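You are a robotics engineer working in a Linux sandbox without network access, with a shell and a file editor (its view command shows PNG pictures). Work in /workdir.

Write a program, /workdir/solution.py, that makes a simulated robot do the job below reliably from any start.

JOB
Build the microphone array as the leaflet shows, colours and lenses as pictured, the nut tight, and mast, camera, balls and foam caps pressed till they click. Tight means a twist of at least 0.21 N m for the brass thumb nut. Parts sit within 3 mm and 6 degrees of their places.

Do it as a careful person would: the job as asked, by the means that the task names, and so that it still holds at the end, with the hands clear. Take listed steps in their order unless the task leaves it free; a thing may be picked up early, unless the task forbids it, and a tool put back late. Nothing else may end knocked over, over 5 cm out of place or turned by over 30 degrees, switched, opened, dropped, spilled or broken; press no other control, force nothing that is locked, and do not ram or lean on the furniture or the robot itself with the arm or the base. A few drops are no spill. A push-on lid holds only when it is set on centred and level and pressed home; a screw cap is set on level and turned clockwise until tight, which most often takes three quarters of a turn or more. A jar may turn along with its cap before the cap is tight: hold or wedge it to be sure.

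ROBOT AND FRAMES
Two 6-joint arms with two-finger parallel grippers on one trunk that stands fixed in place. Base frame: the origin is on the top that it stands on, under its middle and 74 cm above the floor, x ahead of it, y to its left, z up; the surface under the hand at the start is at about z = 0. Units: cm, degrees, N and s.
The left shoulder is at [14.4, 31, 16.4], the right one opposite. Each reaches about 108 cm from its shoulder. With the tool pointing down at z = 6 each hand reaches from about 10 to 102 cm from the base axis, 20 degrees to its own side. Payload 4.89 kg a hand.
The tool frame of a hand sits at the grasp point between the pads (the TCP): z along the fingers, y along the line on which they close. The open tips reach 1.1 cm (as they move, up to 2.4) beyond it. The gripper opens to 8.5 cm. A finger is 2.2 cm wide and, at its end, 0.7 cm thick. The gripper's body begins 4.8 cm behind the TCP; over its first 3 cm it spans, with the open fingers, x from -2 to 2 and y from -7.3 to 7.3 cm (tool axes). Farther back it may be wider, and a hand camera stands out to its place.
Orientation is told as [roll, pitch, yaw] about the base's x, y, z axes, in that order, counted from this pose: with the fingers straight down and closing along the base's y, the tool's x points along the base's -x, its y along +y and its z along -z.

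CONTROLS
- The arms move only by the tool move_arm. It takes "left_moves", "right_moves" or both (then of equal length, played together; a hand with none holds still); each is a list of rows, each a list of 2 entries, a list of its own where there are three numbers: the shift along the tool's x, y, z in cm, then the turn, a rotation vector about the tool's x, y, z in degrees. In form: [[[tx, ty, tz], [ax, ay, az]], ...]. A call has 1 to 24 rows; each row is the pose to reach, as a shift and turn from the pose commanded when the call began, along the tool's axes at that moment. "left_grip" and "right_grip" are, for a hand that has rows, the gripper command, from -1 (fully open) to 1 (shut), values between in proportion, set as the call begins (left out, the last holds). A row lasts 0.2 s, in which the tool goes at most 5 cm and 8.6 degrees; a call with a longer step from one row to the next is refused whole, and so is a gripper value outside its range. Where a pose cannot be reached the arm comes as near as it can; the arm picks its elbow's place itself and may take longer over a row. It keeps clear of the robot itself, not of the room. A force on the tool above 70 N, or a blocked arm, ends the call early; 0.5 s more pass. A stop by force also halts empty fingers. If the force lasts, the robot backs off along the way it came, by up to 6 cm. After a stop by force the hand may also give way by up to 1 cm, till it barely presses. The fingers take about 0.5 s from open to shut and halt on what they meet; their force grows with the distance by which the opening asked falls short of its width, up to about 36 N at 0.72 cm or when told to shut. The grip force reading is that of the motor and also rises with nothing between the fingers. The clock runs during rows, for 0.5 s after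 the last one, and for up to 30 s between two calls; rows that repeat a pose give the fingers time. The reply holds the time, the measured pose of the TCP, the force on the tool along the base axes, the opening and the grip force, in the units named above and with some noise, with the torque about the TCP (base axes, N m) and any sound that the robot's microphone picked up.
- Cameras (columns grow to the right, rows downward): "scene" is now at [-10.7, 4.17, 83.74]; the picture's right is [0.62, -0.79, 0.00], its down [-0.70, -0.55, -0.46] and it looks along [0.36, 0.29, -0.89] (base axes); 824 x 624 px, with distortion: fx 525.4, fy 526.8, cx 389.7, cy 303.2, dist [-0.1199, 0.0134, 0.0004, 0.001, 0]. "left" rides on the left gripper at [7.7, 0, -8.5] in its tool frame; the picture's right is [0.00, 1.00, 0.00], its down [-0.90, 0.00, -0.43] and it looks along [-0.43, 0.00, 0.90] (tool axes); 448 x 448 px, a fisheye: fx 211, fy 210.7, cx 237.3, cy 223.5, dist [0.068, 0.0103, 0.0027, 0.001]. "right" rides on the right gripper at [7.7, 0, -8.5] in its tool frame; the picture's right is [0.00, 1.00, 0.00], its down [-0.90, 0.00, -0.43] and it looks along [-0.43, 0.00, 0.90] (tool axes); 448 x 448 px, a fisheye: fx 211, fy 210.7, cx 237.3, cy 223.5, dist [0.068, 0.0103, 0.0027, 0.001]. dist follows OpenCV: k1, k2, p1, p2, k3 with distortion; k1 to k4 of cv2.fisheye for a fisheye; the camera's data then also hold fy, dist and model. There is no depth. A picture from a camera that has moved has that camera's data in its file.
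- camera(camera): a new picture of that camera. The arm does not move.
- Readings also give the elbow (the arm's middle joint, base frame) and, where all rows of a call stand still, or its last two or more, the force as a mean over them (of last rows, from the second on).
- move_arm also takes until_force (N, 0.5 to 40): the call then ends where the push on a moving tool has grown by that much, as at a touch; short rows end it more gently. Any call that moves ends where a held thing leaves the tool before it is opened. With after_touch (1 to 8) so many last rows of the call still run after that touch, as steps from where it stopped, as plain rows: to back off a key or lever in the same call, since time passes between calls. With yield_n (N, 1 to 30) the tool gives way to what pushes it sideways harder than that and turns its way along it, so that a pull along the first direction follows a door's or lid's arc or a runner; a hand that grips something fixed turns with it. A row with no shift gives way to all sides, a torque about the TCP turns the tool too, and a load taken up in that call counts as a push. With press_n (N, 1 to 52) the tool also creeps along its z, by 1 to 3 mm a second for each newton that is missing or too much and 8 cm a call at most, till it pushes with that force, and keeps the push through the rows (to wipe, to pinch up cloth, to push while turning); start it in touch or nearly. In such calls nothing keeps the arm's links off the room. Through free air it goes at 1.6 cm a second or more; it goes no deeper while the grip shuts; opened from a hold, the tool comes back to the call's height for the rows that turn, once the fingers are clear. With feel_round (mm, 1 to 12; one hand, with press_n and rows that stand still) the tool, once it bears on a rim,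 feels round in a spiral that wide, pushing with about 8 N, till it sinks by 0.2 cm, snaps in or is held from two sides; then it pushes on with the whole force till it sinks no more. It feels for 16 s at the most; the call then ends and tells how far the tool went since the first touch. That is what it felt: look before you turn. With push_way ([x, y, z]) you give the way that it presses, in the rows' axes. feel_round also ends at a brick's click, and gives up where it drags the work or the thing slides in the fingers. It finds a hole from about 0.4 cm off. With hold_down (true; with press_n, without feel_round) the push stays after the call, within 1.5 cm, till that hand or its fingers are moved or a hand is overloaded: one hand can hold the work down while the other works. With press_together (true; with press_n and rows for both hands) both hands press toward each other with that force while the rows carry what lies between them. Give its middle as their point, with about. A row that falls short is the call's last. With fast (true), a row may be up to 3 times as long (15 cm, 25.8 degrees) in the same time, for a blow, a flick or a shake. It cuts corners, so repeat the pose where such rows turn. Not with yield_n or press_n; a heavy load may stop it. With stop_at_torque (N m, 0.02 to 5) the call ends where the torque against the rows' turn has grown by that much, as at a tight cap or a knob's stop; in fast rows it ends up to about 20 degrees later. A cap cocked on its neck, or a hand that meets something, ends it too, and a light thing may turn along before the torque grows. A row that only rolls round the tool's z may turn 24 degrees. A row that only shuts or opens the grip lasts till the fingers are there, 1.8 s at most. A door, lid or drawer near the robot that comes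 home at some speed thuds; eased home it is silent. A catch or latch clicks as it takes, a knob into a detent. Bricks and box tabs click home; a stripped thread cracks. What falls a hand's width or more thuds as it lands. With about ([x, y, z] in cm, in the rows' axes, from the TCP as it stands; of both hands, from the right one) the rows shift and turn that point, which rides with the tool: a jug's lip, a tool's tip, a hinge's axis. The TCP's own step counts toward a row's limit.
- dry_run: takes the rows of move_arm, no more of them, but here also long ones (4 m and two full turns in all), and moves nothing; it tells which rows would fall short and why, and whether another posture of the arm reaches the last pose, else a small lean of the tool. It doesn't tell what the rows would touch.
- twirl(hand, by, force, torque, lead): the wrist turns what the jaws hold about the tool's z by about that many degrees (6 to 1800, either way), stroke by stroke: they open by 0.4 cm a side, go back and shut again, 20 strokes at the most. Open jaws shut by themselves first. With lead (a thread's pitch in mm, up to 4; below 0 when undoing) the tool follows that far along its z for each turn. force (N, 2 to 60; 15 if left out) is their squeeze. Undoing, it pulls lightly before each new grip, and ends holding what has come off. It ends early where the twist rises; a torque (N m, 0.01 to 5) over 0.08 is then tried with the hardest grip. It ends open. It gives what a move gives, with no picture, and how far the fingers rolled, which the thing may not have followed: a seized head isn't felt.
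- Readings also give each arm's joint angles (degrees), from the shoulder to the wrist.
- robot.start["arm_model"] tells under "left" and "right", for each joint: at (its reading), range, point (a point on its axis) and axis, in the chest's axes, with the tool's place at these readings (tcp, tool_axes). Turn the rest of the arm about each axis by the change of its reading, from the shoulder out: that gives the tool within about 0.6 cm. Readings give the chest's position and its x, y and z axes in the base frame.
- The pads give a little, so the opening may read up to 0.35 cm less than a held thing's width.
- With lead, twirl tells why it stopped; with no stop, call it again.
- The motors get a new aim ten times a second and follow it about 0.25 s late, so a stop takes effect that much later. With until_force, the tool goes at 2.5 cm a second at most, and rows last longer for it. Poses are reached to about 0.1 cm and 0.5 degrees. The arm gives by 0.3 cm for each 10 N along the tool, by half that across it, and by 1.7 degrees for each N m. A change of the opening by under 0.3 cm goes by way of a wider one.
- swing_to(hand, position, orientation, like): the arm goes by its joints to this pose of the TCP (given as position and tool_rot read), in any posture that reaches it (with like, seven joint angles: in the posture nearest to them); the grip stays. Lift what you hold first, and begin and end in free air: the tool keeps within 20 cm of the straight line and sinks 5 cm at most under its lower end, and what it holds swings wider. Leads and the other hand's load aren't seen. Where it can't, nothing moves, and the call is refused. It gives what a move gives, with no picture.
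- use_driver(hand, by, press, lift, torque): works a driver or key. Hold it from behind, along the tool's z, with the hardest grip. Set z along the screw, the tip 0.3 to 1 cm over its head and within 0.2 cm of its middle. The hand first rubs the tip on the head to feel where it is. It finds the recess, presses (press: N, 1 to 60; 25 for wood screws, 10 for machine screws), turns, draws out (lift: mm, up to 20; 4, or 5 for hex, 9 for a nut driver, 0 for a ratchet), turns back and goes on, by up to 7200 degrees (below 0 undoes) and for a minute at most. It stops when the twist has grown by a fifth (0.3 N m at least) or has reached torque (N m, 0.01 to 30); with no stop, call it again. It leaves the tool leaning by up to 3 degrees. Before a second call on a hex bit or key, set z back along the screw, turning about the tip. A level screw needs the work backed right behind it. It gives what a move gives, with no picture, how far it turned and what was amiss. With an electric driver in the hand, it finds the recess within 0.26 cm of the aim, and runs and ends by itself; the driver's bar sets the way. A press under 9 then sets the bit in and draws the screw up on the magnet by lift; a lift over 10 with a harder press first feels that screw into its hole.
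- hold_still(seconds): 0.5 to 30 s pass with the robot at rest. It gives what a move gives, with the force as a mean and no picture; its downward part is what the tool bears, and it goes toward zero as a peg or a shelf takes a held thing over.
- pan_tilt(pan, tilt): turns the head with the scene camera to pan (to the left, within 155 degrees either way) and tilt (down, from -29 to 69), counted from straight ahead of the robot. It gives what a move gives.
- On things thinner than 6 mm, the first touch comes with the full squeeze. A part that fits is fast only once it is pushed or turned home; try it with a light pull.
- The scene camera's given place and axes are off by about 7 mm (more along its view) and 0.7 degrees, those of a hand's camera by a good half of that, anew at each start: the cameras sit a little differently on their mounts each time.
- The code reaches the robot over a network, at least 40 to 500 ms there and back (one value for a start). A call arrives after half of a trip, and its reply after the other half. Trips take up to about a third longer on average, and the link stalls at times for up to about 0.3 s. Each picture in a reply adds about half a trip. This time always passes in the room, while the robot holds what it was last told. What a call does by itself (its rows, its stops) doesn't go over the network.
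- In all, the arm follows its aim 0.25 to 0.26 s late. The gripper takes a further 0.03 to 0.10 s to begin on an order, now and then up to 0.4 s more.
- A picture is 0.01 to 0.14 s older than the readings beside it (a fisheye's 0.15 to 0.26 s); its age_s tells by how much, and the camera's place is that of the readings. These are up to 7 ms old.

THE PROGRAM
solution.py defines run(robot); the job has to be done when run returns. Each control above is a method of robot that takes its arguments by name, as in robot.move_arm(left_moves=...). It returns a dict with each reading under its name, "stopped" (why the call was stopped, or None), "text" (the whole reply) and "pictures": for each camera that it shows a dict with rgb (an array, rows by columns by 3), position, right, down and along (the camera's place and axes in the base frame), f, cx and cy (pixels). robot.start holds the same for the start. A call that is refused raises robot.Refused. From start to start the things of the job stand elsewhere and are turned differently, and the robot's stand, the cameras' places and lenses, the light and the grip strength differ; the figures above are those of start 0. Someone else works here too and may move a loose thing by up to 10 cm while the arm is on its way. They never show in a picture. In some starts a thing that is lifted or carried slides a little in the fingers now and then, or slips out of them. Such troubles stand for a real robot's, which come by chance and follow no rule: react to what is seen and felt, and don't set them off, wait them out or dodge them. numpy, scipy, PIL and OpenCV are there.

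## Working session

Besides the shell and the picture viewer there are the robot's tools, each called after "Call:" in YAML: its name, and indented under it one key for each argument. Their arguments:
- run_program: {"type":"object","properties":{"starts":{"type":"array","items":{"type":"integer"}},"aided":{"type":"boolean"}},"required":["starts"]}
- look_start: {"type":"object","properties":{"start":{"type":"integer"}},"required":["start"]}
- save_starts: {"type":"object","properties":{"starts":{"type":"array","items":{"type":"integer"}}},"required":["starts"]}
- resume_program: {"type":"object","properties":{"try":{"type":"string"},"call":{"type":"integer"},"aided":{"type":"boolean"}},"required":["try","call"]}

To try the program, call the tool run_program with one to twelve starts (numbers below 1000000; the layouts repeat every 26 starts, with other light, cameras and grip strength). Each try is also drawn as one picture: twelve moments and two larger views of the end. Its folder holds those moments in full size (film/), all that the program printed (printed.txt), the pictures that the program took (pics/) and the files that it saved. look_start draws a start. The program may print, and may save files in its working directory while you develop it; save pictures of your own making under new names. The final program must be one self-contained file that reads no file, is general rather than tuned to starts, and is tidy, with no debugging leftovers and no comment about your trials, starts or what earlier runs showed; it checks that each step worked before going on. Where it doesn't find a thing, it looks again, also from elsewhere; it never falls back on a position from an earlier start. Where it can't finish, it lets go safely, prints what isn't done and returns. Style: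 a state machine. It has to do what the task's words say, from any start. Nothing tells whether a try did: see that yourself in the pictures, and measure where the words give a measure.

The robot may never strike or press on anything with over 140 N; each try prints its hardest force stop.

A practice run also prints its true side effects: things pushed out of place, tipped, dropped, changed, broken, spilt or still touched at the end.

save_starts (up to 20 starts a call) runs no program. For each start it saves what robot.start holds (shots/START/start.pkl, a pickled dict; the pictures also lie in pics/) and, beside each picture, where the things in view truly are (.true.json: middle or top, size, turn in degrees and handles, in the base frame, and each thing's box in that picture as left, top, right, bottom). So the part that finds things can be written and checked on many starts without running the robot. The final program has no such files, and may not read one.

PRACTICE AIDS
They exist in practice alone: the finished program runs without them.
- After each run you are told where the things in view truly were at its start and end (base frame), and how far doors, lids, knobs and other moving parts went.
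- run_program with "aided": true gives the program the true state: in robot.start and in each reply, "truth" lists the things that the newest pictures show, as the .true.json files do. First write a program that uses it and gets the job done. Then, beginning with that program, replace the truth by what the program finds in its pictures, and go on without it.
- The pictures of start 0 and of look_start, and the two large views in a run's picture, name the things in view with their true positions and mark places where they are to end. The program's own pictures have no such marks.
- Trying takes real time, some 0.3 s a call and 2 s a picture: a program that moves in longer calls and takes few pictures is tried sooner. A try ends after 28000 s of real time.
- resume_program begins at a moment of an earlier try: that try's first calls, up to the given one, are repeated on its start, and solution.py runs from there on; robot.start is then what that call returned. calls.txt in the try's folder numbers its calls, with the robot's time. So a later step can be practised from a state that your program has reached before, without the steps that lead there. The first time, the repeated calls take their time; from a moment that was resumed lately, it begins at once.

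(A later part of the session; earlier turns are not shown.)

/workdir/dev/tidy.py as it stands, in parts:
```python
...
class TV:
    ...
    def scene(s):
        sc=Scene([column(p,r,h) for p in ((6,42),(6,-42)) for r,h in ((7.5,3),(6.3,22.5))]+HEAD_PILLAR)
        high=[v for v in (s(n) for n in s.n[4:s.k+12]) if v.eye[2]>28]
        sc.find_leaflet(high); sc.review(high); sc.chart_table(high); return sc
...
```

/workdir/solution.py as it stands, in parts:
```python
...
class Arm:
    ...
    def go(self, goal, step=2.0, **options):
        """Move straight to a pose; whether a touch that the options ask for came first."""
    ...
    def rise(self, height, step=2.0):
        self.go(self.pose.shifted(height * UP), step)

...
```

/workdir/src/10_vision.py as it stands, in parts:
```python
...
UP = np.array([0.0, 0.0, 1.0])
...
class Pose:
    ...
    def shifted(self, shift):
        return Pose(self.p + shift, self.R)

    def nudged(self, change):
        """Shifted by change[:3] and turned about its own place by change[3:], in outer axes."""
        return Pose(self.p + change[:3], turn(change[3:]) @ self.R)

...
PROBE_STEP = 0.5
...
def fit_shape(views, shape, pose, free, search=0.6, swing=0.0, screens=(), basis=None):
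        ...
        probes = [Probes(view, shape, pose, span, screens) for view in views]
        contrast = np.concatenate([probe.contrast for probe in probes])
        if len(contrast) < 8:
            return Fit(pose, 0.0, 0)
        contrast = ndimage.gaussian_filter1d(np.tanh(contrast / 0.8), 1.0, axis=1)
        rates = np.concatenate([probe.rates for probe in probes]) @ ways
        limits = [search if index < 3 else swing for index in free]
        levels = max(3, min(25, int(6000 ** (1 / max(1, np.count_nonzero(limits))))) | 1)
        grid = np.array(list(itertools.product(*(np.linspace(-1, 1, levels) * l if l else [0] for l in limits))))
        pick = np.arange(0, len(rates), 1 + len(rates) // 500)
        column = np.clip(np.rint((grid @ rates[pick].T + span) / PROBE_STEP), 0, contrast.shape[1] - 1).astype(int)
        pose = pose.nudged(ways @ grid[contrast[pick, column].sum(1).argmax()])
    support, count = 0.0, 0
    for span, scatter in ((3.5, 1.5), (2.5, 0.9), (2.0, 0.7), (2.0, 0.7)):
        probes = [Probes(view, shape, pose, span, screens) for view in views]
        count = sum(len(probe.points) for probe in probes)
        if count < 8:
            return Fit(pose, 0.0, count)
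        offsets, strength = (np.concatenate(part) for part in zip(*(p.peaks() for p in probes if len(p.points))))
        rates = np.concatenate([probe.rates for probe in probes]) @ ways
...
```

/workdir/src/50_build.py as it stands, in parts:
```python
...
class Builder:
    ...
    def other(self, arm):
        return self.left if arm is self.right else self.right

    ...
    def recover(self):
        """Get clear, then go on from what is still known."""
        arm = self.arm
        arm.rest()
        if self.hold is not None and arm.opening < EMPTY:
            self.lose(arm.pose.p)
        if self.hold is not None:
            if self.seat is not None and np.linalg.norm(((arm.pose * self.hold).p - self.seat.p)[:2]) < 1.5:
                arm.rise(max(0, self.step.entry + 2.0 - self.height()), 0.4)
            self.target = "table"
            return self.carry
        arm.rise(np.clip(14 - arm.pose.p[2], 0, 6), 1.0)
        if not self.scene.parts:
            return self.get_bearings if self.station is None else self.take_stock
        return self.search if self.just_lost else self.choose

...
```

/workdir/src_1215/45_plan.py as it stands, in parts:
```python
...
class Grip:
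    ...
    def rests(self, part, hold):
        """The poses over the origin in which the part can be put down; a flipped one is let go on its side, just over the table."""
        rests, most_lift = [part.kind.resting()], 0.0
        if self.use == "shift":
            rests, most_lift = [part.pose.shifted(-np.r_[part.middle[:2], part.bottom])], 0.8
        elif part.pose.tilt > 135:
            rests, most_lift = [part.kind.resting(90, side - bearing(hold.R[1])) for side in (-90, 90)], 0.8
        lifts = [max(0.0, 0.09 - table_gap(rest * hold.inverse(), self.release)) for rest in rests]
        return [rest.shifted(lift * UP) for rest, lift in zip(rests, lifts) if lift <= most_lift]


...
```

```bash
cd /workdir && cat src/20_calib.py src/30_shapes.py src/32_kinds.py src/35_scene.py
```

```text
# ---------------------------------------------------------------- calibrating a hand camera on the table's grain


def grid_points(corner, shape, cell, height=0.0):
    """Points of a level grid whose rows run along x and whose columns run along y."""
    x, y = np.meshgrid(np.arange(shape[0]), np.arange(shape[1]), indexing="ij")
    return np.stack([corner[0] + x * cell, corner[1] + y * cell, np.full(x.shape, height)], -1)


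def grain_matches(views, span):
    """Pairs of pixels, in two views each, that show the same patch of the table."""
    cell, half = 0.125, 18
    eyes = np.array([view.eye[:2] for view in views])
    corner = eyes.min(0) - 14
    points = grid_points(corner, ((np.ptp(eyes, axis=0) + 28) / cell).astype(int), cell)
    maps = []
    for view in views:
        pixels = view.project(points)
        grey = np.log(view.sample(view.rgb, pixels)[..., 1:].sum(-1) + 0.04)
        grain = cv2.GaussianBlur(grey, (0, 0), 0.8) - cv2.GaussianBlur(grey, (0, 0), 5)
        bare = (view.sample(view.tones["wood"] & view.clear, pixels) > 0.5).astype(np.uint8)
        bare &= np.linalg.norm(points[..., :2] - view.eye[:2], axis=-1) < 1.1 * view.eye[2]
        maps.append((grain, cv2.erode(bare, np.ones((2 * half + 7,) * 2, np.uint8), borderValue=0)))
    matches, wide = [], half + span
    for first, second in itertools.combinations(range(len(views)), 2):
        shared = (maps[first][1] & maps[second][1])[wide:-wide:half, wide:-wide:half]
        spots = np.argwhere(shared) * half + wide
        for row, col in spots[:: 1 + len(spots) // 60]:
            patch = maps[first][0][row - half : row + half + 1, col - half : col + half + 1]
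            area = maps[second][0][row - wide : row + wide + 1, col - wide : col + wide + 1]
            likeness = cv2.matchTemplate(area, patch, cv2.TM_CCOEFF_NORMED)
            peak = np.array(np.unravel_index(likeness.argmax(), likeness.shape))
            if likeness.max() < 0.55 or peak.min() < 1 or peak.max() > 2 * span - 1:
                continue
            c = likeness[peak[0] - 1 : peak[0] + 2, peak[1] - 1 : peak[1] + 2].astype(float)
            skew = (c[0, 2] + c[2, 0] - c[0, 0] - c[2, 2]) / 4
            curve = np.array([[2 * c[1, 1] - c[0, 1] - c[2, 1], skew], [skew, 2 * c[1, 1] - c[1, 0] - c[1, 2]]])
            if np.linalg.det(curve) < 1e-9:
                continue
            fine = np.linalg.solve(curve, [c[2, 1] - c[0, 1], c[1, 2] - c[1, 0]]) / 2
            if np.abs(fine).max() < 1.5:
                spot = points[row, col]
                twin = spot + np.r_[(peak - span + fine) * cell, 0]
                trust = np.linalg.cholesky(curve / np.trace(curve)).T
                matches.append(((first, second), (views[first].project(spot), views[second].project(twin)), trust))
    return matches


def calibrate(views, mounting):
    """The mounting error under which the table looks the same in all views, and the misfit left in cm."""
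    misfit = np.inf
    for span, scatter in ((13, 0.08), (6, 0.03), (3, 0.02)):
        for view in views:
            view.remount(mounting)
        matches = grain_matches(views, span)
        if len(matches) < 40:
            return mounting, np.inf
        which, pixels, trust = (np.array(part) for part in zip(*matches))
        local = views[0].rays(pixels) @ views[0].camera.R

        def misses(guess):
            cameras = [view.told * Pose().nudged(guess) for view in views]
            eyes = np.array([camera.p for camera in cameras])[which]
            rays = np.einsum("nkij,nkj->nki", np.array([camera.R for camera in cameras])[which], local)
            spots = eyes[..., :2] - rays[..., :2] * eyes[..., 2:] / rays[..., 2:]
            return np.r_[np.einsum("nij,nj->ni", trust, spots[:, 0] - spots[:, 1]).ravel(), 0.01 * guess]

        solved = optimize.least_squares(misses, mounting, loss="cauchy", f_scale=scatter)
        mounting, misfit = solved.x, float(np.median(np.linalg.norm(solved.fun[:-6].reshape(-1, 2), axis=1)))
    for view in views:
        view.remount(mounting)
    return mounting, misfit


# ---------------------------------------------------------------- the kit

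PLATE_TOP = 1.2
POSTS = (((-6.0, 0.0), 3.2), ((6.0, 0.0), 4.6), ((0.0, 6.0), 6.0))
SHOE = (0.0, -5.55)
RINGS = {"red": (-6.58, -6.58), "yellow": (6.58, -6.58), "green": (6.58, 6.58), "blue": (-6.58, 6.58)}

BASE = Shape(
    [
        Box(15, 15, 0, PLATE_TOP),
        Box(3.2, 3.2, PLATE_TOP, 3.4),
        Box(4.0, 2.2, PLATE_TOP, 1.65, SHOE),
        Box(1.55, 0.9, 1.65, 2.4, SHOE),
        *(rod(1.0, PLATE_TOP, top, at) for at, top in POSTS),
        *(rod(0.4, top, top + 0.65, at) for at, top in POSTS),
    ],
    [Box(2.2, 2.2, PLATE_TOP, 3.4)],
    spacing=0.3,
)
CAMERA = Shape(
    [Box(3.2, 2.1, 0, 0.7), RoundedBox(4.75, 2.2, 0.85, 3.4, 0.25), Box(4.15, 0.2, 1.1, 3.1, (0, -1.03))],
    [Box(1.6, 0.95, 0, 0.7)],
)
BALL = Shape([rod(1.3, 0, 1.1), Sphere(0.95, 1.75)], spacing=0.12)
MAST = Shape([Box(2, 2, 0, 8.45), Box(1.42, 1.42, 8.45, 9.15), rod(0.76, 9.15, 10.55)])
CROSS = Shape(
    [Box(4.2, 4.2, 0, 0.8), *(Box(16, 1.8, 0, 0.8, yaw=yaw) for yaw in (-45, 45))]
    + [rod(3.34, 0, 0.8, at) for at in RINGS.values()],
    [Box(1.5, 1.5, 0, 0.8)] + [rod(2.3, 0, 0.8, at) for at in RINGS.values()],
    spacing=0.3,
)
NUT = Shape([Lathe([(0.95, 0), (0.95, 0.55), (1.47, 0.55), (1.47, 1.5)])], [rod(1.1, 0, 1.5)], spacing=0.15)
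MOUNT = Shape([Lathe([(1.0, 0), (1.11, 0.2), (1.11, 0.9), (1.5, 0.9), (1.5, 1.8)])], [rod(1.48, 0, 1.8)], spacing=0.15)
MIC_HEAD = Shape([Lathe([(1.09, 2.9), (1.09, 4.2), (0.69, 4.2), (0.69, 6.2)])], spacing=0.15)
MIC = Shape([rod(1.38, 0, 2.9), *MIC_HEAD.solids], spacing=0.15)
CAP = Shape([rod(2.82, 0, 2.33), Sphere(1.42, 2.33)], spacing=0.15)


@dataclasses.dataclass(eq=False)
class Kind:
    """A sort of thing: how it looks and how it is gripped.

    marks pairs a tone with points of the thing that show it. period is the turn after which it
    looks the same, 0 if it is round. The fingers close on the point at the height pinch on its
    axis, and their tips go depth beyond that point. tumbles lists the tilts, each with a spin
    about its own axis, in which it may come to rest after a fall; a plain one then just looks grey.
    """

    name: str
    shape: Shape
    marks: list
    count: int = 1
    period: float = 0.0
    pinch: float = 0.0
    depth: float = 0.0
    width: float = 0.0
    tumbles: tuple = ()
    foot: float = 0.0
    plain: bool = False

    def resting(self, tilt=0.0, spin=0.0):
        """The pose in which it stands or lies on the table with what it is known by over the origin."""
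        axes = turn([0, tilt, 0]) @ turn([0, 0, spin])
        middle = self.shape.middle if self.plain else self.marks[0][1].mean(0)
        return Pose([*(-axes @ middle)[:2], -(self.shape.hull @ axes.T)[:, 2].min()], axes)


RACK_FLOOR, RACK_TOP, CAMERA_DEPTH, CROSS_ARM = 0.6, 3.5, 2.25, 1.8
LYING, ON_FACE, FLIPPED = (90, 0), (90, 90), (180, 0)
PLATE_RIM = around(lattice((-6.8, 6.8), (-6.8, 6.8), (PLATE_TOP,))[[0, 1, 3, 2]], 2.5)
BASE_MARKS = [("dark", PLATE_RIM), ("pale", lattice((-1.4, 1.4), (-6.1, -5), (1.65,)))]
CROSS_MARKS = [("pale", np.concatenate([circle(1.4, 0.8, 4, at) for at in ((0, 0), *RINGS.values())]))]
CROSS_MARKS += [(colour, np.outer((0.45, 0.55, 0.65), [*at, 0]) + 0.8 * UP) for colour, at in RINGS.items()]
CAMERA_MARKS = [("grey", lattice((-1.9, -0.7, 0.7, 1.9), (-0.6, 0.6), (3.0,)))]
CAP_MARKS = [("black", np.r_[circle(0.95, 1.2), circle(0.95, 2.5)])]


def microphone(colour):
    marks = [(colour, circle(0.9, 3.6)), (colour, circle(0.9, 3.2)), ("grey", circle(0.3, 6.1, 4))]
    return Kind(f"{colour} microphone", MIC, marks, 1, 0, 3.7, 0.5, 2.2, (LYING, FLIPPED), RACK_FLOOR)


KIT = {
    kind.name: kind
    for kind in (
        Kind("base", BASE, BASE_MARKS, 1, 360, 2.2, 0.8, 8.1),
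        Kind("cross", CROSS, CROSS_MARKS, 1, 360, 0.7, 1.4, 4.66),
        Kind("camera", CAMERA, CAMERA_MARKS, 1, 180, 2.1, 1.0, 4.78, (LYING, ON_FACE, FLIPPED), plain=True),
        Kind("mast", MAST, [("grey", circle(0.65, 8.6))], 1, 90, 7.0, 1.5, 2.03, (LYING,), plain=True),
        Kind("nut", NUT, [("yellow", circle(1.05, 1.3))], 1, 0, 1.05, 0.55, 2.92, ((47, 0), LYING, FLIPPED)),
        Kind("ball", BALL, [("pale", circle(0.45, 1.8, 6))], 3, 0, 1.75, 1.55, 1.8, ((80, 0), FLIPPED), plain=True),
        Kind("mount", MOUNT, [("dark", circle(1.1, 1.6))], 4, 0, 1.35, 0.3, 2.95, ((61, 0), LYING, FLIPPED)),
        Kind("cap", CAP, CAP_MARKS, 4, 0, 1.6, 0.8, 2.9, (LYING,)),
        *(microphone(colour) for colour in RINGS),
    )
}


@dataclasses.dataclass
class Step:
    """Where a part goes: seat counts from the part named frame, and it is aimed by the part named guide.

    The part meets its neighbour at the height entry over its seat.
    """

    name: str
    frame: str
    seat: Pose
    guide: str
    entry: float
    clicks: bool = False


CROSS_HEIGHT, THREAD = 9.7, 0.75
STEPS = (
    Step("base", "station", Pose(), "", 0.0),
    Step("camera", "base", Pose([*SHOE, 1.7]), "base", 0.75, clicks=True),
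    *(Step("ball", "base", Pose([*at, top]), "base", 0.65, clicks=True) for at, top in POSTS),
    Step("mast", "base", Pose([0, 0, PLATE_TOP]), "base", 2.2, clicks=True),
    Step("cross", "base", Pose([0, 0, CROSS_HEIGHT]), "mast", 2.05),
    Step("nut", "cross", Pose([0, 0, 0.8 + THREAD]), "cross", 0.5),
    *(Step("mount", "cross", Pose([*at, 0]), "cross", 0.8) for at in RINGS.values()),
    *(Step(f"{colour} microphone", "cross", Pose([*at, -1.0]), "cross", 2.8) for colour, at in RINGS.items()),
    *(Step("cap", "cross", Pose([*at, 3.2]), "cross", 2.0, clicks=True) for at in RINGS.values()),
)


# ---------------------------------------------------------------- finding things

WORK_AREA = np.array([[-6.0, -30.0], [64.0, 98.0]])
FAR, PROPPED = 4.0, 3.0


class Chart:
    """What several views show on level planes, in a grid over the table below their cameras."""

    def __init__(self, views, cell=0.3):
        self.views, self.cell = views, cell
        eyes = np.array([view.eye for view in views])
        self.spans = np.stack([eyes[:, :2] - 1.2 * eyes[:, 2:], eyes[:, :2] + 1.2 * eyes[:, 2:]], 1)
        self.corner = self.spans.min((0, 1))
        self.size = tuple(np.ceil(np.ptp(self.spans, axis=(0, 1)) / cell).astype(int) + 1)
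        self.layers = {}

    def layer(self, tone, height):
        """The share of views that see a tone at each point of a plane; steep and near views count most."""
        key = tone, round(height / 0.4) * 0.4
        if key not in self.layers:
            total, weights = np.zeros(self.size, np.float32), np.full(self.size, 1e-6, np.float32)
            for view, span in zip(self.views, self.spans):
                low, high = ((span - self.corner) / self.cell).astype(int)
                points = grid_points(self.corner + low * self.cell, high - low, self.cell, key[1])
                pixels, window = view.project(points), np.s_[low[0] : high[0], low[1] : high[1]]
                weight = view.sample(view.clear, pixels) * unit(view.eye - points)[..., 2] ** 6 / view.eye[2] ** 2
                total[window] += weight * view.sample(view.tones[tone], pixels)
                weights[window] += weight
            self.layers[key] = total / weights
        return self.layers[key]

    def peaks(self, terms, yaws, least, apart):
        """Upright poses, best first, at which the weighted tones at the terms' points add up to the least score."""
        pad = 2 + int(max(np.hypot(*points[:, :2].T).max() for _, _, points in terms) / self.cell)
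        padded = functools.cache(lambda tone, height: np.pad(self.layer(tone, height), pad))
        best, turned = np.full(self.size, -np.inf, np.float32), np.zeros(self.size)
        for yaw in yaws:
            score = np.zeros(self.size, np.float32)
            for weight, tone, points in terms:
                steps = np.rint(standing((0, 0, 0), yaw).apply(points)[:, :2] / self.cell).astype(int) + pad
                for (row, col), height in zip(steps, points[:, 2].round(1)):
                    shifted = padded(tone, height)[row : row + self.size[0], col : col + self.size[1]]
                    score += np.float32(weight / len(points)) * shifted
            score = cv2.GaussianBlur(score, (0, 0), 0.8)
            turned[score > best] = yaw
            best = np.maximum(best, score)
        tops = np.argwhere((best > least) & (best == ndimage.maximum_filter(best, int(2 * apart / self.cell))))
        found = [(best[r, c], standing([*(self.corner + self.cell * np.array([r, c])), 0], turned[r, c])) for r, c in tops]
        return sorted(found, key=lambda peak: -peak[0])


@dataclasses.dataclass(eq=False)
class Part:
    """One thing of the kit; its state is loose, held or fitted."""

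    kind: Kind
    pose: Pose
    state: str = "loose"

    @property
    def middle(self):
        return self.pose.apply(self.kind.shape.middle)

    @property
    def upright(self):
        return self.pose.tilt < 3

    @property
    def lying(self):
        return 3 <= self.pose.tilt < 135

    @property
    def free(self):
        """The ways in which a fit may move it on the table."""
        return SLIDE_TURN if self.kind.period or self.lying else SLIDE

    @property
    def looks(self):
        """Pairs of a tone and the points in the room that show it."""
        kind = self.kind
        marks = [("grey", kind.shape.crown(self.pose.R[2]))] if kind.plain and not self.upright else kind.marks
        return [(tone, self.pose.apply(points)) for tone, points in marks]

    @property
    def blocks(self):
        return [block.placed(self.pose) for block in self.kind.shape.blocks]

    @property
    def top(self):
        return self.pose.apply(self.kind.shape.hull)[:, 2].max()

    @property
    def bottom(self):
        return self.pose.apply(self.kind.shape.hull)[:, 2].min()

    @property
    def overturned(self):
        """Its pose with top and bottom swapped."""
        middle = Pose(self.kind.shape.middle)
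        return self.pose * middle * Pose(axes=DOWN) * middle.inverse()

    def likeness(self, view):
        """How much a view shows the part's tones where they should be."""
        return np.mean([tone_share([view], tone, points, 0) or 0 for tone, points in self.looks])

    def shows_in(self, view, most_wood=0.3):
        """Whether a view shows the part's tone, or at least not the table's, where the part should be."""
        tone, points = self.looks[0]
        own, wood = (tone_share([view], name, points, 0.3) for name in (tone, "wood"))
        return own is not None and (own > 0.5 or wood < most_wood)


def tone_share(views, tone, points, least=0.6):
    """How much the points show a tone in the views that see enough of them, or None if no view does."""
    shares = []
    for view in views:
        seen = view.sees(points)
        if seen.mean() > least:
            shares.append(view.tone_at(tone, points[seen]).mean())
    return float(np.mean(shares)) if shares else None


def best_views(views, points, count=4):
    """The nearest views that show some of the points."""
    ranges = {view: np.linalg.norm(view.eye - points.mean(0)) for view in views if view.sees(points).mean() > 0.3}
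    return [view for view in sorted(ranges, key=ranges.get)[:count] if ranges[view] < 1.8 * min(ranges.values())]


def propped_fit(views, kind, level):
    """Fit a wide part that may rest aslant on other things, near a level pose."""

    def unlikeness(changes):
        axes, score = turn(changes[3:].T) @ level.R, 0.0
        for (tone, points), view in itertools.product(kind.marks, views):
            placed = np.einsum("nij,mj->nmi", axes, points) + (level.p + changes[:3].T)[:, None]
            score -= np.sqrt(len(points)) * view.sample(view.tones[tone] & view.clear, view.project(placed)).mean(1)
        return score

    bounds = [(-limit, limit) for limit in (3, 3, 4, 36, 36, 15)]
    best = optimize.differential_evolution(unlikeness, bounds, seed=0, polish=False, updating="deferred", vectorized=True)
    return fit_shape(views, kind.shape, level.nudged(best.x), ANY_WAY, 0)


def settle(views, guess, place, rest):
    """The best fit of a part that was sighted at a place in a resting pose."""
    kind, near = guess.kind, best_views(views, guess.looks[0][1])
    if kind.name == "cross" and rest.p[2] == PROPPED:
        return propped_fit(near, kind, guess.pose)
    swing = 15 if guess.lying else 45 if kind.period == 90 else yaw_step(kind) * bool(kind.period)
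    poses = [place * standing((0, 0, 0), yaw) * rest for yaw in range(0, 360 if guess.lying else 1, 30)]
    fit = max((fit_shape(near, kind.shape, pose, guess.free, 0.5, swing) for pose in poses), key=lambda fit: fit.support)
    if kind.name == "camera" and guess.upright:
        facing = face_forward(best_views(views, guess.looks[0][1], 12), fit.pose)
        fit = fit_shape(near, kind.shape, facing, SLIDE_TURN, 0.2)
    return fit


def yaw_step(kind):
    return min(15, 70 / kind.shape.reach)


def sightings(chart, kind, rest, admits):
    """Parts of a kind that the chart shows in a resting pose at places that a test admits, with the merit of each."""
    model = Part(kind, rest)
    (tone, marks), looks = model.looks[0], model.looks
    grown = (rest.apply(kind.shape.hull)[:, None] + circle(0.65, 0, 12)).reshape(-1, 3)
    outline = around(cv2.convexHull(grown[:, :2].astype(np.float32))[:, 0], 0.1)
    outline = outline[np.linspace(0, len(outline), 20, endpoint=False).astype(int)]
    outline = np.c_[outline, np.full(len(outline), marks[:, 2].mean() - 0.3)]
    terms = [(1 / len(looks), *look) for look in looks] + [(-1, tone, outline)]
    peaks = chart.peaks(terms, np.arange(0, 360 if model.lying else kind.period or 1, yaw_step(kind)), 0.4, 1.2)
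    peaks = (peak for peak in peaks if in_work_area(peak[1].p) and admits(Part(kind, peak[1] * rest)))
    found = []
    for score, place in itertools.islice(peaks, 2 * kind.count + 4):
        views = best_views(chart.views, place.apply(marks))
        if views and (model.bottom > 1 or (tone_share(views, "wood", place.apply(outline), 0.3) or 0) > 0.35):
            fit = settle(chart.views, Part(kind, place * rest), place, rest)
            steepness = max(unit(view.eye - place.p)[2] for view in views)
            if fit.support > 0.45 and score * fit.support > 0.28:
                found.append((score * (fit.support * steepness) ** 2, Part(kind, fit.pose)))
    return found


def face_forward(views, pose):
    """The stereo camera's pose, turned about if the best view of its sides shows the black front on the other one."""
    middle = pose.apply(CAMERA.middle)
    view = max(views, key=lambda view: abs((view.eye - middle) @ pose.R[:, 1]) / np.sum((view.eye - middle) ** 2))
    side = np.sign(pose.inverse().apply(view.eye)[1])
    face = pose.apply(lattice(np.linspace(-1.7, 1.7, 15), (1.12 * side,), np.linspace(1.5, 2.7, 5)))
    black = view.tone_at("unlit", face).mean() > 0.3
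    return pose * standing((0, 0, 0), 0 if black == (side < 0) else 180)


def in_work_area(point):
    return bool(np.all((point[:2] > WORK_AREA[0]) & (point[:2] < WORK_AREA[1])))


class Room:
    """Blocks that things and hands have to keep clear of."""

    def __init__(self, blocks):
        self.places = np.array([block.pose.p for block in blocks])
        self.axes = np.array([block.pose.R.T for block in blocks])
        self.halves = np.array([block.half for block in blocks], float)
        self.radii = np.array([block.radius for block in blocks])
        self.bounds = np.linalg.norm(self.halves, axis=1) + self.radii

    def gaps(self, points, radii=0.0):
        """The distance from each block to the nearest of the balls, counted up to FAR."""
        middle = points.mean(0)
        spread = (np.linalg.norm(points - middle, axis=1) + radii).max()
        near = np.linalg.norm(self.places - middle, axis=1) < self.bounds + spread + FAR
        local = (self.axes[near].reshape(-1, 3) @ points.T).reshape(-1, 3, len(points))
        local -= self.axes[near] @ self.places[near, :, None]
        x, y, z = np.moveaxis(np.abs(local) - self.halves[near, :, None], 1, 0)
        across = corner_distance(x, y) - self.radii[near, None]
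        gaps = np.full(len(near), FAR)
        gaps[near] = np.minimum((corner_distance(across, z) - radii).min(1), FAR)
        return gaps


def corner_distance(first, second):
    return np.sqrt(np.maximum(first, 0) ** 2 + np.maximum(second, 0) ** 2) + np.minimum(np.maximum(first, second), 0)


def column(place, radius, height):
    return Block(Pose([*place[:2], height / 2]), (0, 0, height / 2), radius)


class Scene:
    """What is known of the things on the table."""

    def __init__(self, pillars):
        self.pillars, self.parts, self.free_table = pillars, [], None
        self.leaflet, self.rack, self.aside = [], [], []
        self.fallen, self.mistaken = set(), []

    def named(self, name, state):
        return [part for part in self.parts if part.kind.name == name and part.state == state]

    def lacking(self):
        return [kind for kind in KIT.values() if sum(part.kind is kind for part in self.parts) < kind.count]

    def blocks(self, without=None):
        placed = [part for part in self.parts if part is not without and part.state != "held"]
        return self.leaflet + self.rack + self.aside + [block for part in placed for block in part.blocks]

    def rests(self, kind):
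        """The poses to look for: the one in which a kind is laid out, and all others if one of them may have fallen."""
        rests = [Pose(kind.foot * UP)]
        if kind in self.fallen and kind.name == "cross":
            rests.append(Pose(PROPPED * UP))
        elif kind in self.fallen and kind.tumbles:
            tumbled = [Pose()] + [kind.resting(*tumble) for tumble in kind.tumbles]
            rests += [rest.shifted(level * UP) for level in (0, PLATE_TOP, RACK_TOP) for rest in tumbled]
        return rests

    def taken(self, part):
        """The room in which a further part cannot lie; the rack is open to one that stands on its floor."""
        placed = [block for other in self.parts if other.state != "held" for block in other.blocks]
        return Room(self.pillars + self.leaflet + placed + ([] if part.pose.p[2] == RACK_FLOOR else self.rack))

    def admits(self, part):
        """Whether a part's middle is in free room, and over the base or the rack if it is as high as their tops."""
        if part.bottom > 1 and part.kind.tumbles:
            ledges = self.rack if part.bottom > 2 else [base.blocks[0] for base in self.named("base", "fitted")]
            if not ledges or Room(ledges).gaps(np.array([[*part.middle[:2], 0.6]])).min() > 0:
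                return False
        return self.taken(part).gaps(np.array([part.middle, [*part.middle[:2], part.bottom + 0.45]])).min() > 0.4

    def overlaps(self, part):
        """Whether a small part would reach well into other things."""
        return bool(part.kind.tumbles) and self.taken(part).gaps(part.pose.apply(part.kind.shape.hull)).min() < -0.55

    def in_plain_view(self, part, views):
        """Whether a part shows in the views that look down on it past all known things."""
        (tone, marks), room = part.looks[0], self.taken(part)
        steep = [view for view in views if unit(view.eye - part.middle)[2] > 0.6]
        unscreened = [view for view in steep if room.gaps(np.linspace(marks.mean(0), view.eye, 60)[2:]).min() > 0.1]
        return (tone_share(unscreened, tone, marks, 0.3) or 0) > 0.35

    def trust(self, part):
        """The less, the more often a part was wrongly thought to be at this one's place."""
        return 0.4 ** sum(other.kind is part.kind and np.linalg.norm(other.middle - part.middle) < 1.5 for other in self.mistaken)

    def find_leaflet(self, views):
        """Find the leaflet by its lower and side edges and block the room that it and its stand take up."""
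        lean, along = Pose(axes=turn([0, 28, 0])), np.linspace(-20, 20, 11)
        terms = [
            (1.0, "grey", lean.apply(np.r_[lattice((0,), along, (0.8,)), lattice((0,), (-20.2, 20.2), (3, 6, 9, 12))])),
            (0.5, "wood", lattice((-1.2,), along, (0,))),
            (0.5, "wood", lean.apply(lattice((0,), (-22.5, 22.5), (0, 3, 6)))),
        ]
        peaks = Chart(views, 0.5).peaks(terms, np.arange(-60, 61, 2), 1.55, 10)
        if peaks:
            sheet, stand = Block(lean * Pose([3.2, 0, 15]), (3.5, 21.3, 15)), Block(Pose([16, 0, 8]), (7, 21.3, 8))
            self.leaflet = [block.placed(peaks[0][1]) for block in (sheet, stand)]
        return bool(peaks)

    def chart_table(self, views):
        """Note, for a grid of spots, half the side of the largest square of bare table round each."""
        chart = Chart(views, 0.5)
        spots, bare = grid_points(chart.corner, chart.size, chart.cell), chart.layer("wood", 0) > 0.6
        for part in self.parts:
            bare |= np.linalg.norm(spots - part.pose.p, axis=-1) < part.kind.shape.reach / 2 + 1.5
        reach = ndimage.distance_transform_cdt(np.pad(bare, 1))[1:-1, 1:-1] * chart.cell
        self.free_table = spots[::3, ::3].reshape(-1, 3), reach[::3, ::3].ravel()

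    def fence_off(self, spot):
        """Block the room of whatever stands to the right of the bare table round a spot."""
        spots, bare = self.free_table
        covered = spots[(bare == 0) & (np.abs(spots[:, 0] - spot[0]) < 3) & (spots[:, 1] < spot[1]), 1]
        edge = covered.max(initial=spot[1] - 30) + 1
        self.aside = [Block(Pose([x + 25, edge - 40, 0]), (25, 40, top)) for x, top in ((15, 7), (42, 16), (48, 28))]

    def review(self, views):
        """Forget the loose parts that the views show to be gone, and look in them for all that are lacking."""
        for part in [part for part in self.parts if part.state == "loose"]:
            steep = [view for view in views if unit(view.eye - part.middle)[2] > 0.72]
            tone, marks = part.looks[0]
            share = tone_share(steep, tone, marks)
            if share is not None and share < 0.2 and tone_share(steep, "wood", marks) > 0.6:
                self.parts.remove(part)
        if not views or not self.lacking():
            return
        chart = Chart(views)
        for kinds in ([KIT["base"]], [KIT["cross"]], KIT.values()):
            wanted = [(kind, rest) for kind in kinds if kind in self.lacking() for rest in self.rests(kind)]
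            found = [sighting for kind, rest in wanted for sighting in sightings(chart, kind, rest, self.admits)]
            for merit, part in sorted(found, key=lambda sighting: -sighting[0] * self.trust(sighting[1])):
                needed = part.kind in self.lacking() and merit > 0.15 * (part.kind in self.fallen)
                if needed and self.admits(part) and not self.overlaps(part) and self.in_plain_view(part, views):
                    self.parts.append(part)
        self.place_rack()

    def place_rack(self):
        """Block the room of the rack, which runs along the microphones that stand in it."""
        feet = [part.pose.p for part in self.parts if part.state == "loose" and 0 < part.pose.p[2] == part.kind.foot]
        along = bearing(max((a - b for a in feet for b in feet), key=np.linalg.norm, default=UP))
        for foot in feet:
            if not any(np.linalg.norm((block.pose.p - foot)[:2]) < 1 for block in self.rack):
                self.rack.append(Block(standing([*foot[:2], RACK_TOP / 2], along), (2.9, 2.3, RACK_TOP / 2)))
```

```bash
cd /workdir && cp -r src src_1340 && cat > /tmp/e.py <<'E'
from dev.ed import sub
sub('50_build.py', '''        arm.rise(np.clip(14 - arm.pose.p[2], 0, 6), 1.0)
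        if not self.scene.parts:''', '''        way_out = UP if self.troubles % 2 else -arm.pose.R[:, 2]
        arm.go(arm.pose.shifted(np.clip(14 - arm.pose.p[2], 0, 6) * way_out), 1.0)
        if not self.scene.parts:''')
sub('50_build.py', '''        """Get clear, then go on from what is still known."""''', '''        """Get clear, by turns upward and back along the fingers, then go on from what is still known."""''')
sub('10_vision.py', '''        grid = np.array(list(itertools.product(*(np.linspace(-1, 1, levels) * l if l else [0] for l in limits))))
        pick = np.arange(0, len(rates), 1 + len(rates) // 500)
        column = np.clip(np.rint((grid @ rates[pick].T + span) / PROBE_STEP), 0, contrast.shape[1] - 1).astype(int)
        pose = pose.nudged(ways @ grid[contrast[pick, column].sum(1).argmax()])''', '''        tries = [np.linspace(-1, 1, levels) * limit if limit else [0] for limit in limits]
        grid = np.array(list(itertools.product(*tries)))
        pick = np.arange(0, len(rates), 1 + len(rates) // 500)
        columns = np.clip(np.rint((grid @ rates[pick].T + span) / PROBE_STEP), 0, contrast.shape[1] - 1).astype(int)
        pose = pose.nudged(ways @ grid[contrast[pick, columns].sum(1).argmax()])''')
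sub('35_scene.py', '''        return 0.4 ** sum(other.kind is part.kind and np.linalg.norm(other.middle - part.middle) < 1.5 for other in self.mistaken)''',
'''        alike = [other for other in self.mistaken if other.kind is part.kind]
        return 0.4 ** sum(np.linalg.norm(other.middle - part.middle) < 1.5 for other in alike)''')
sub('45_plan.py', '''        """The poses over the origin in which the part can be put down; a flipped one is let go on its side, just over the table."""''',
'''        """The poses over the origin in which the part can be put down.

        A flipped part is let go on its side, just over the table.
        """''')
E
PYTHONPATH=$PYTHONPATH:/workdir python3 /tmp/e.py; cat src/*.py > solution.py; awk 'length>126{print FILENAME": "FNR": "length}' solution.py; python3 -m pyflakes solution.py 2>&1 | head; python3 -c "import solution; print('ok')"; grep -n "open(\|pickle\|truth\|#.*start\b" solution.py; sed -n 505,525p src/50_build.py >/dev/null
```

```text
python3.13: No module named pyflakes
ok
```

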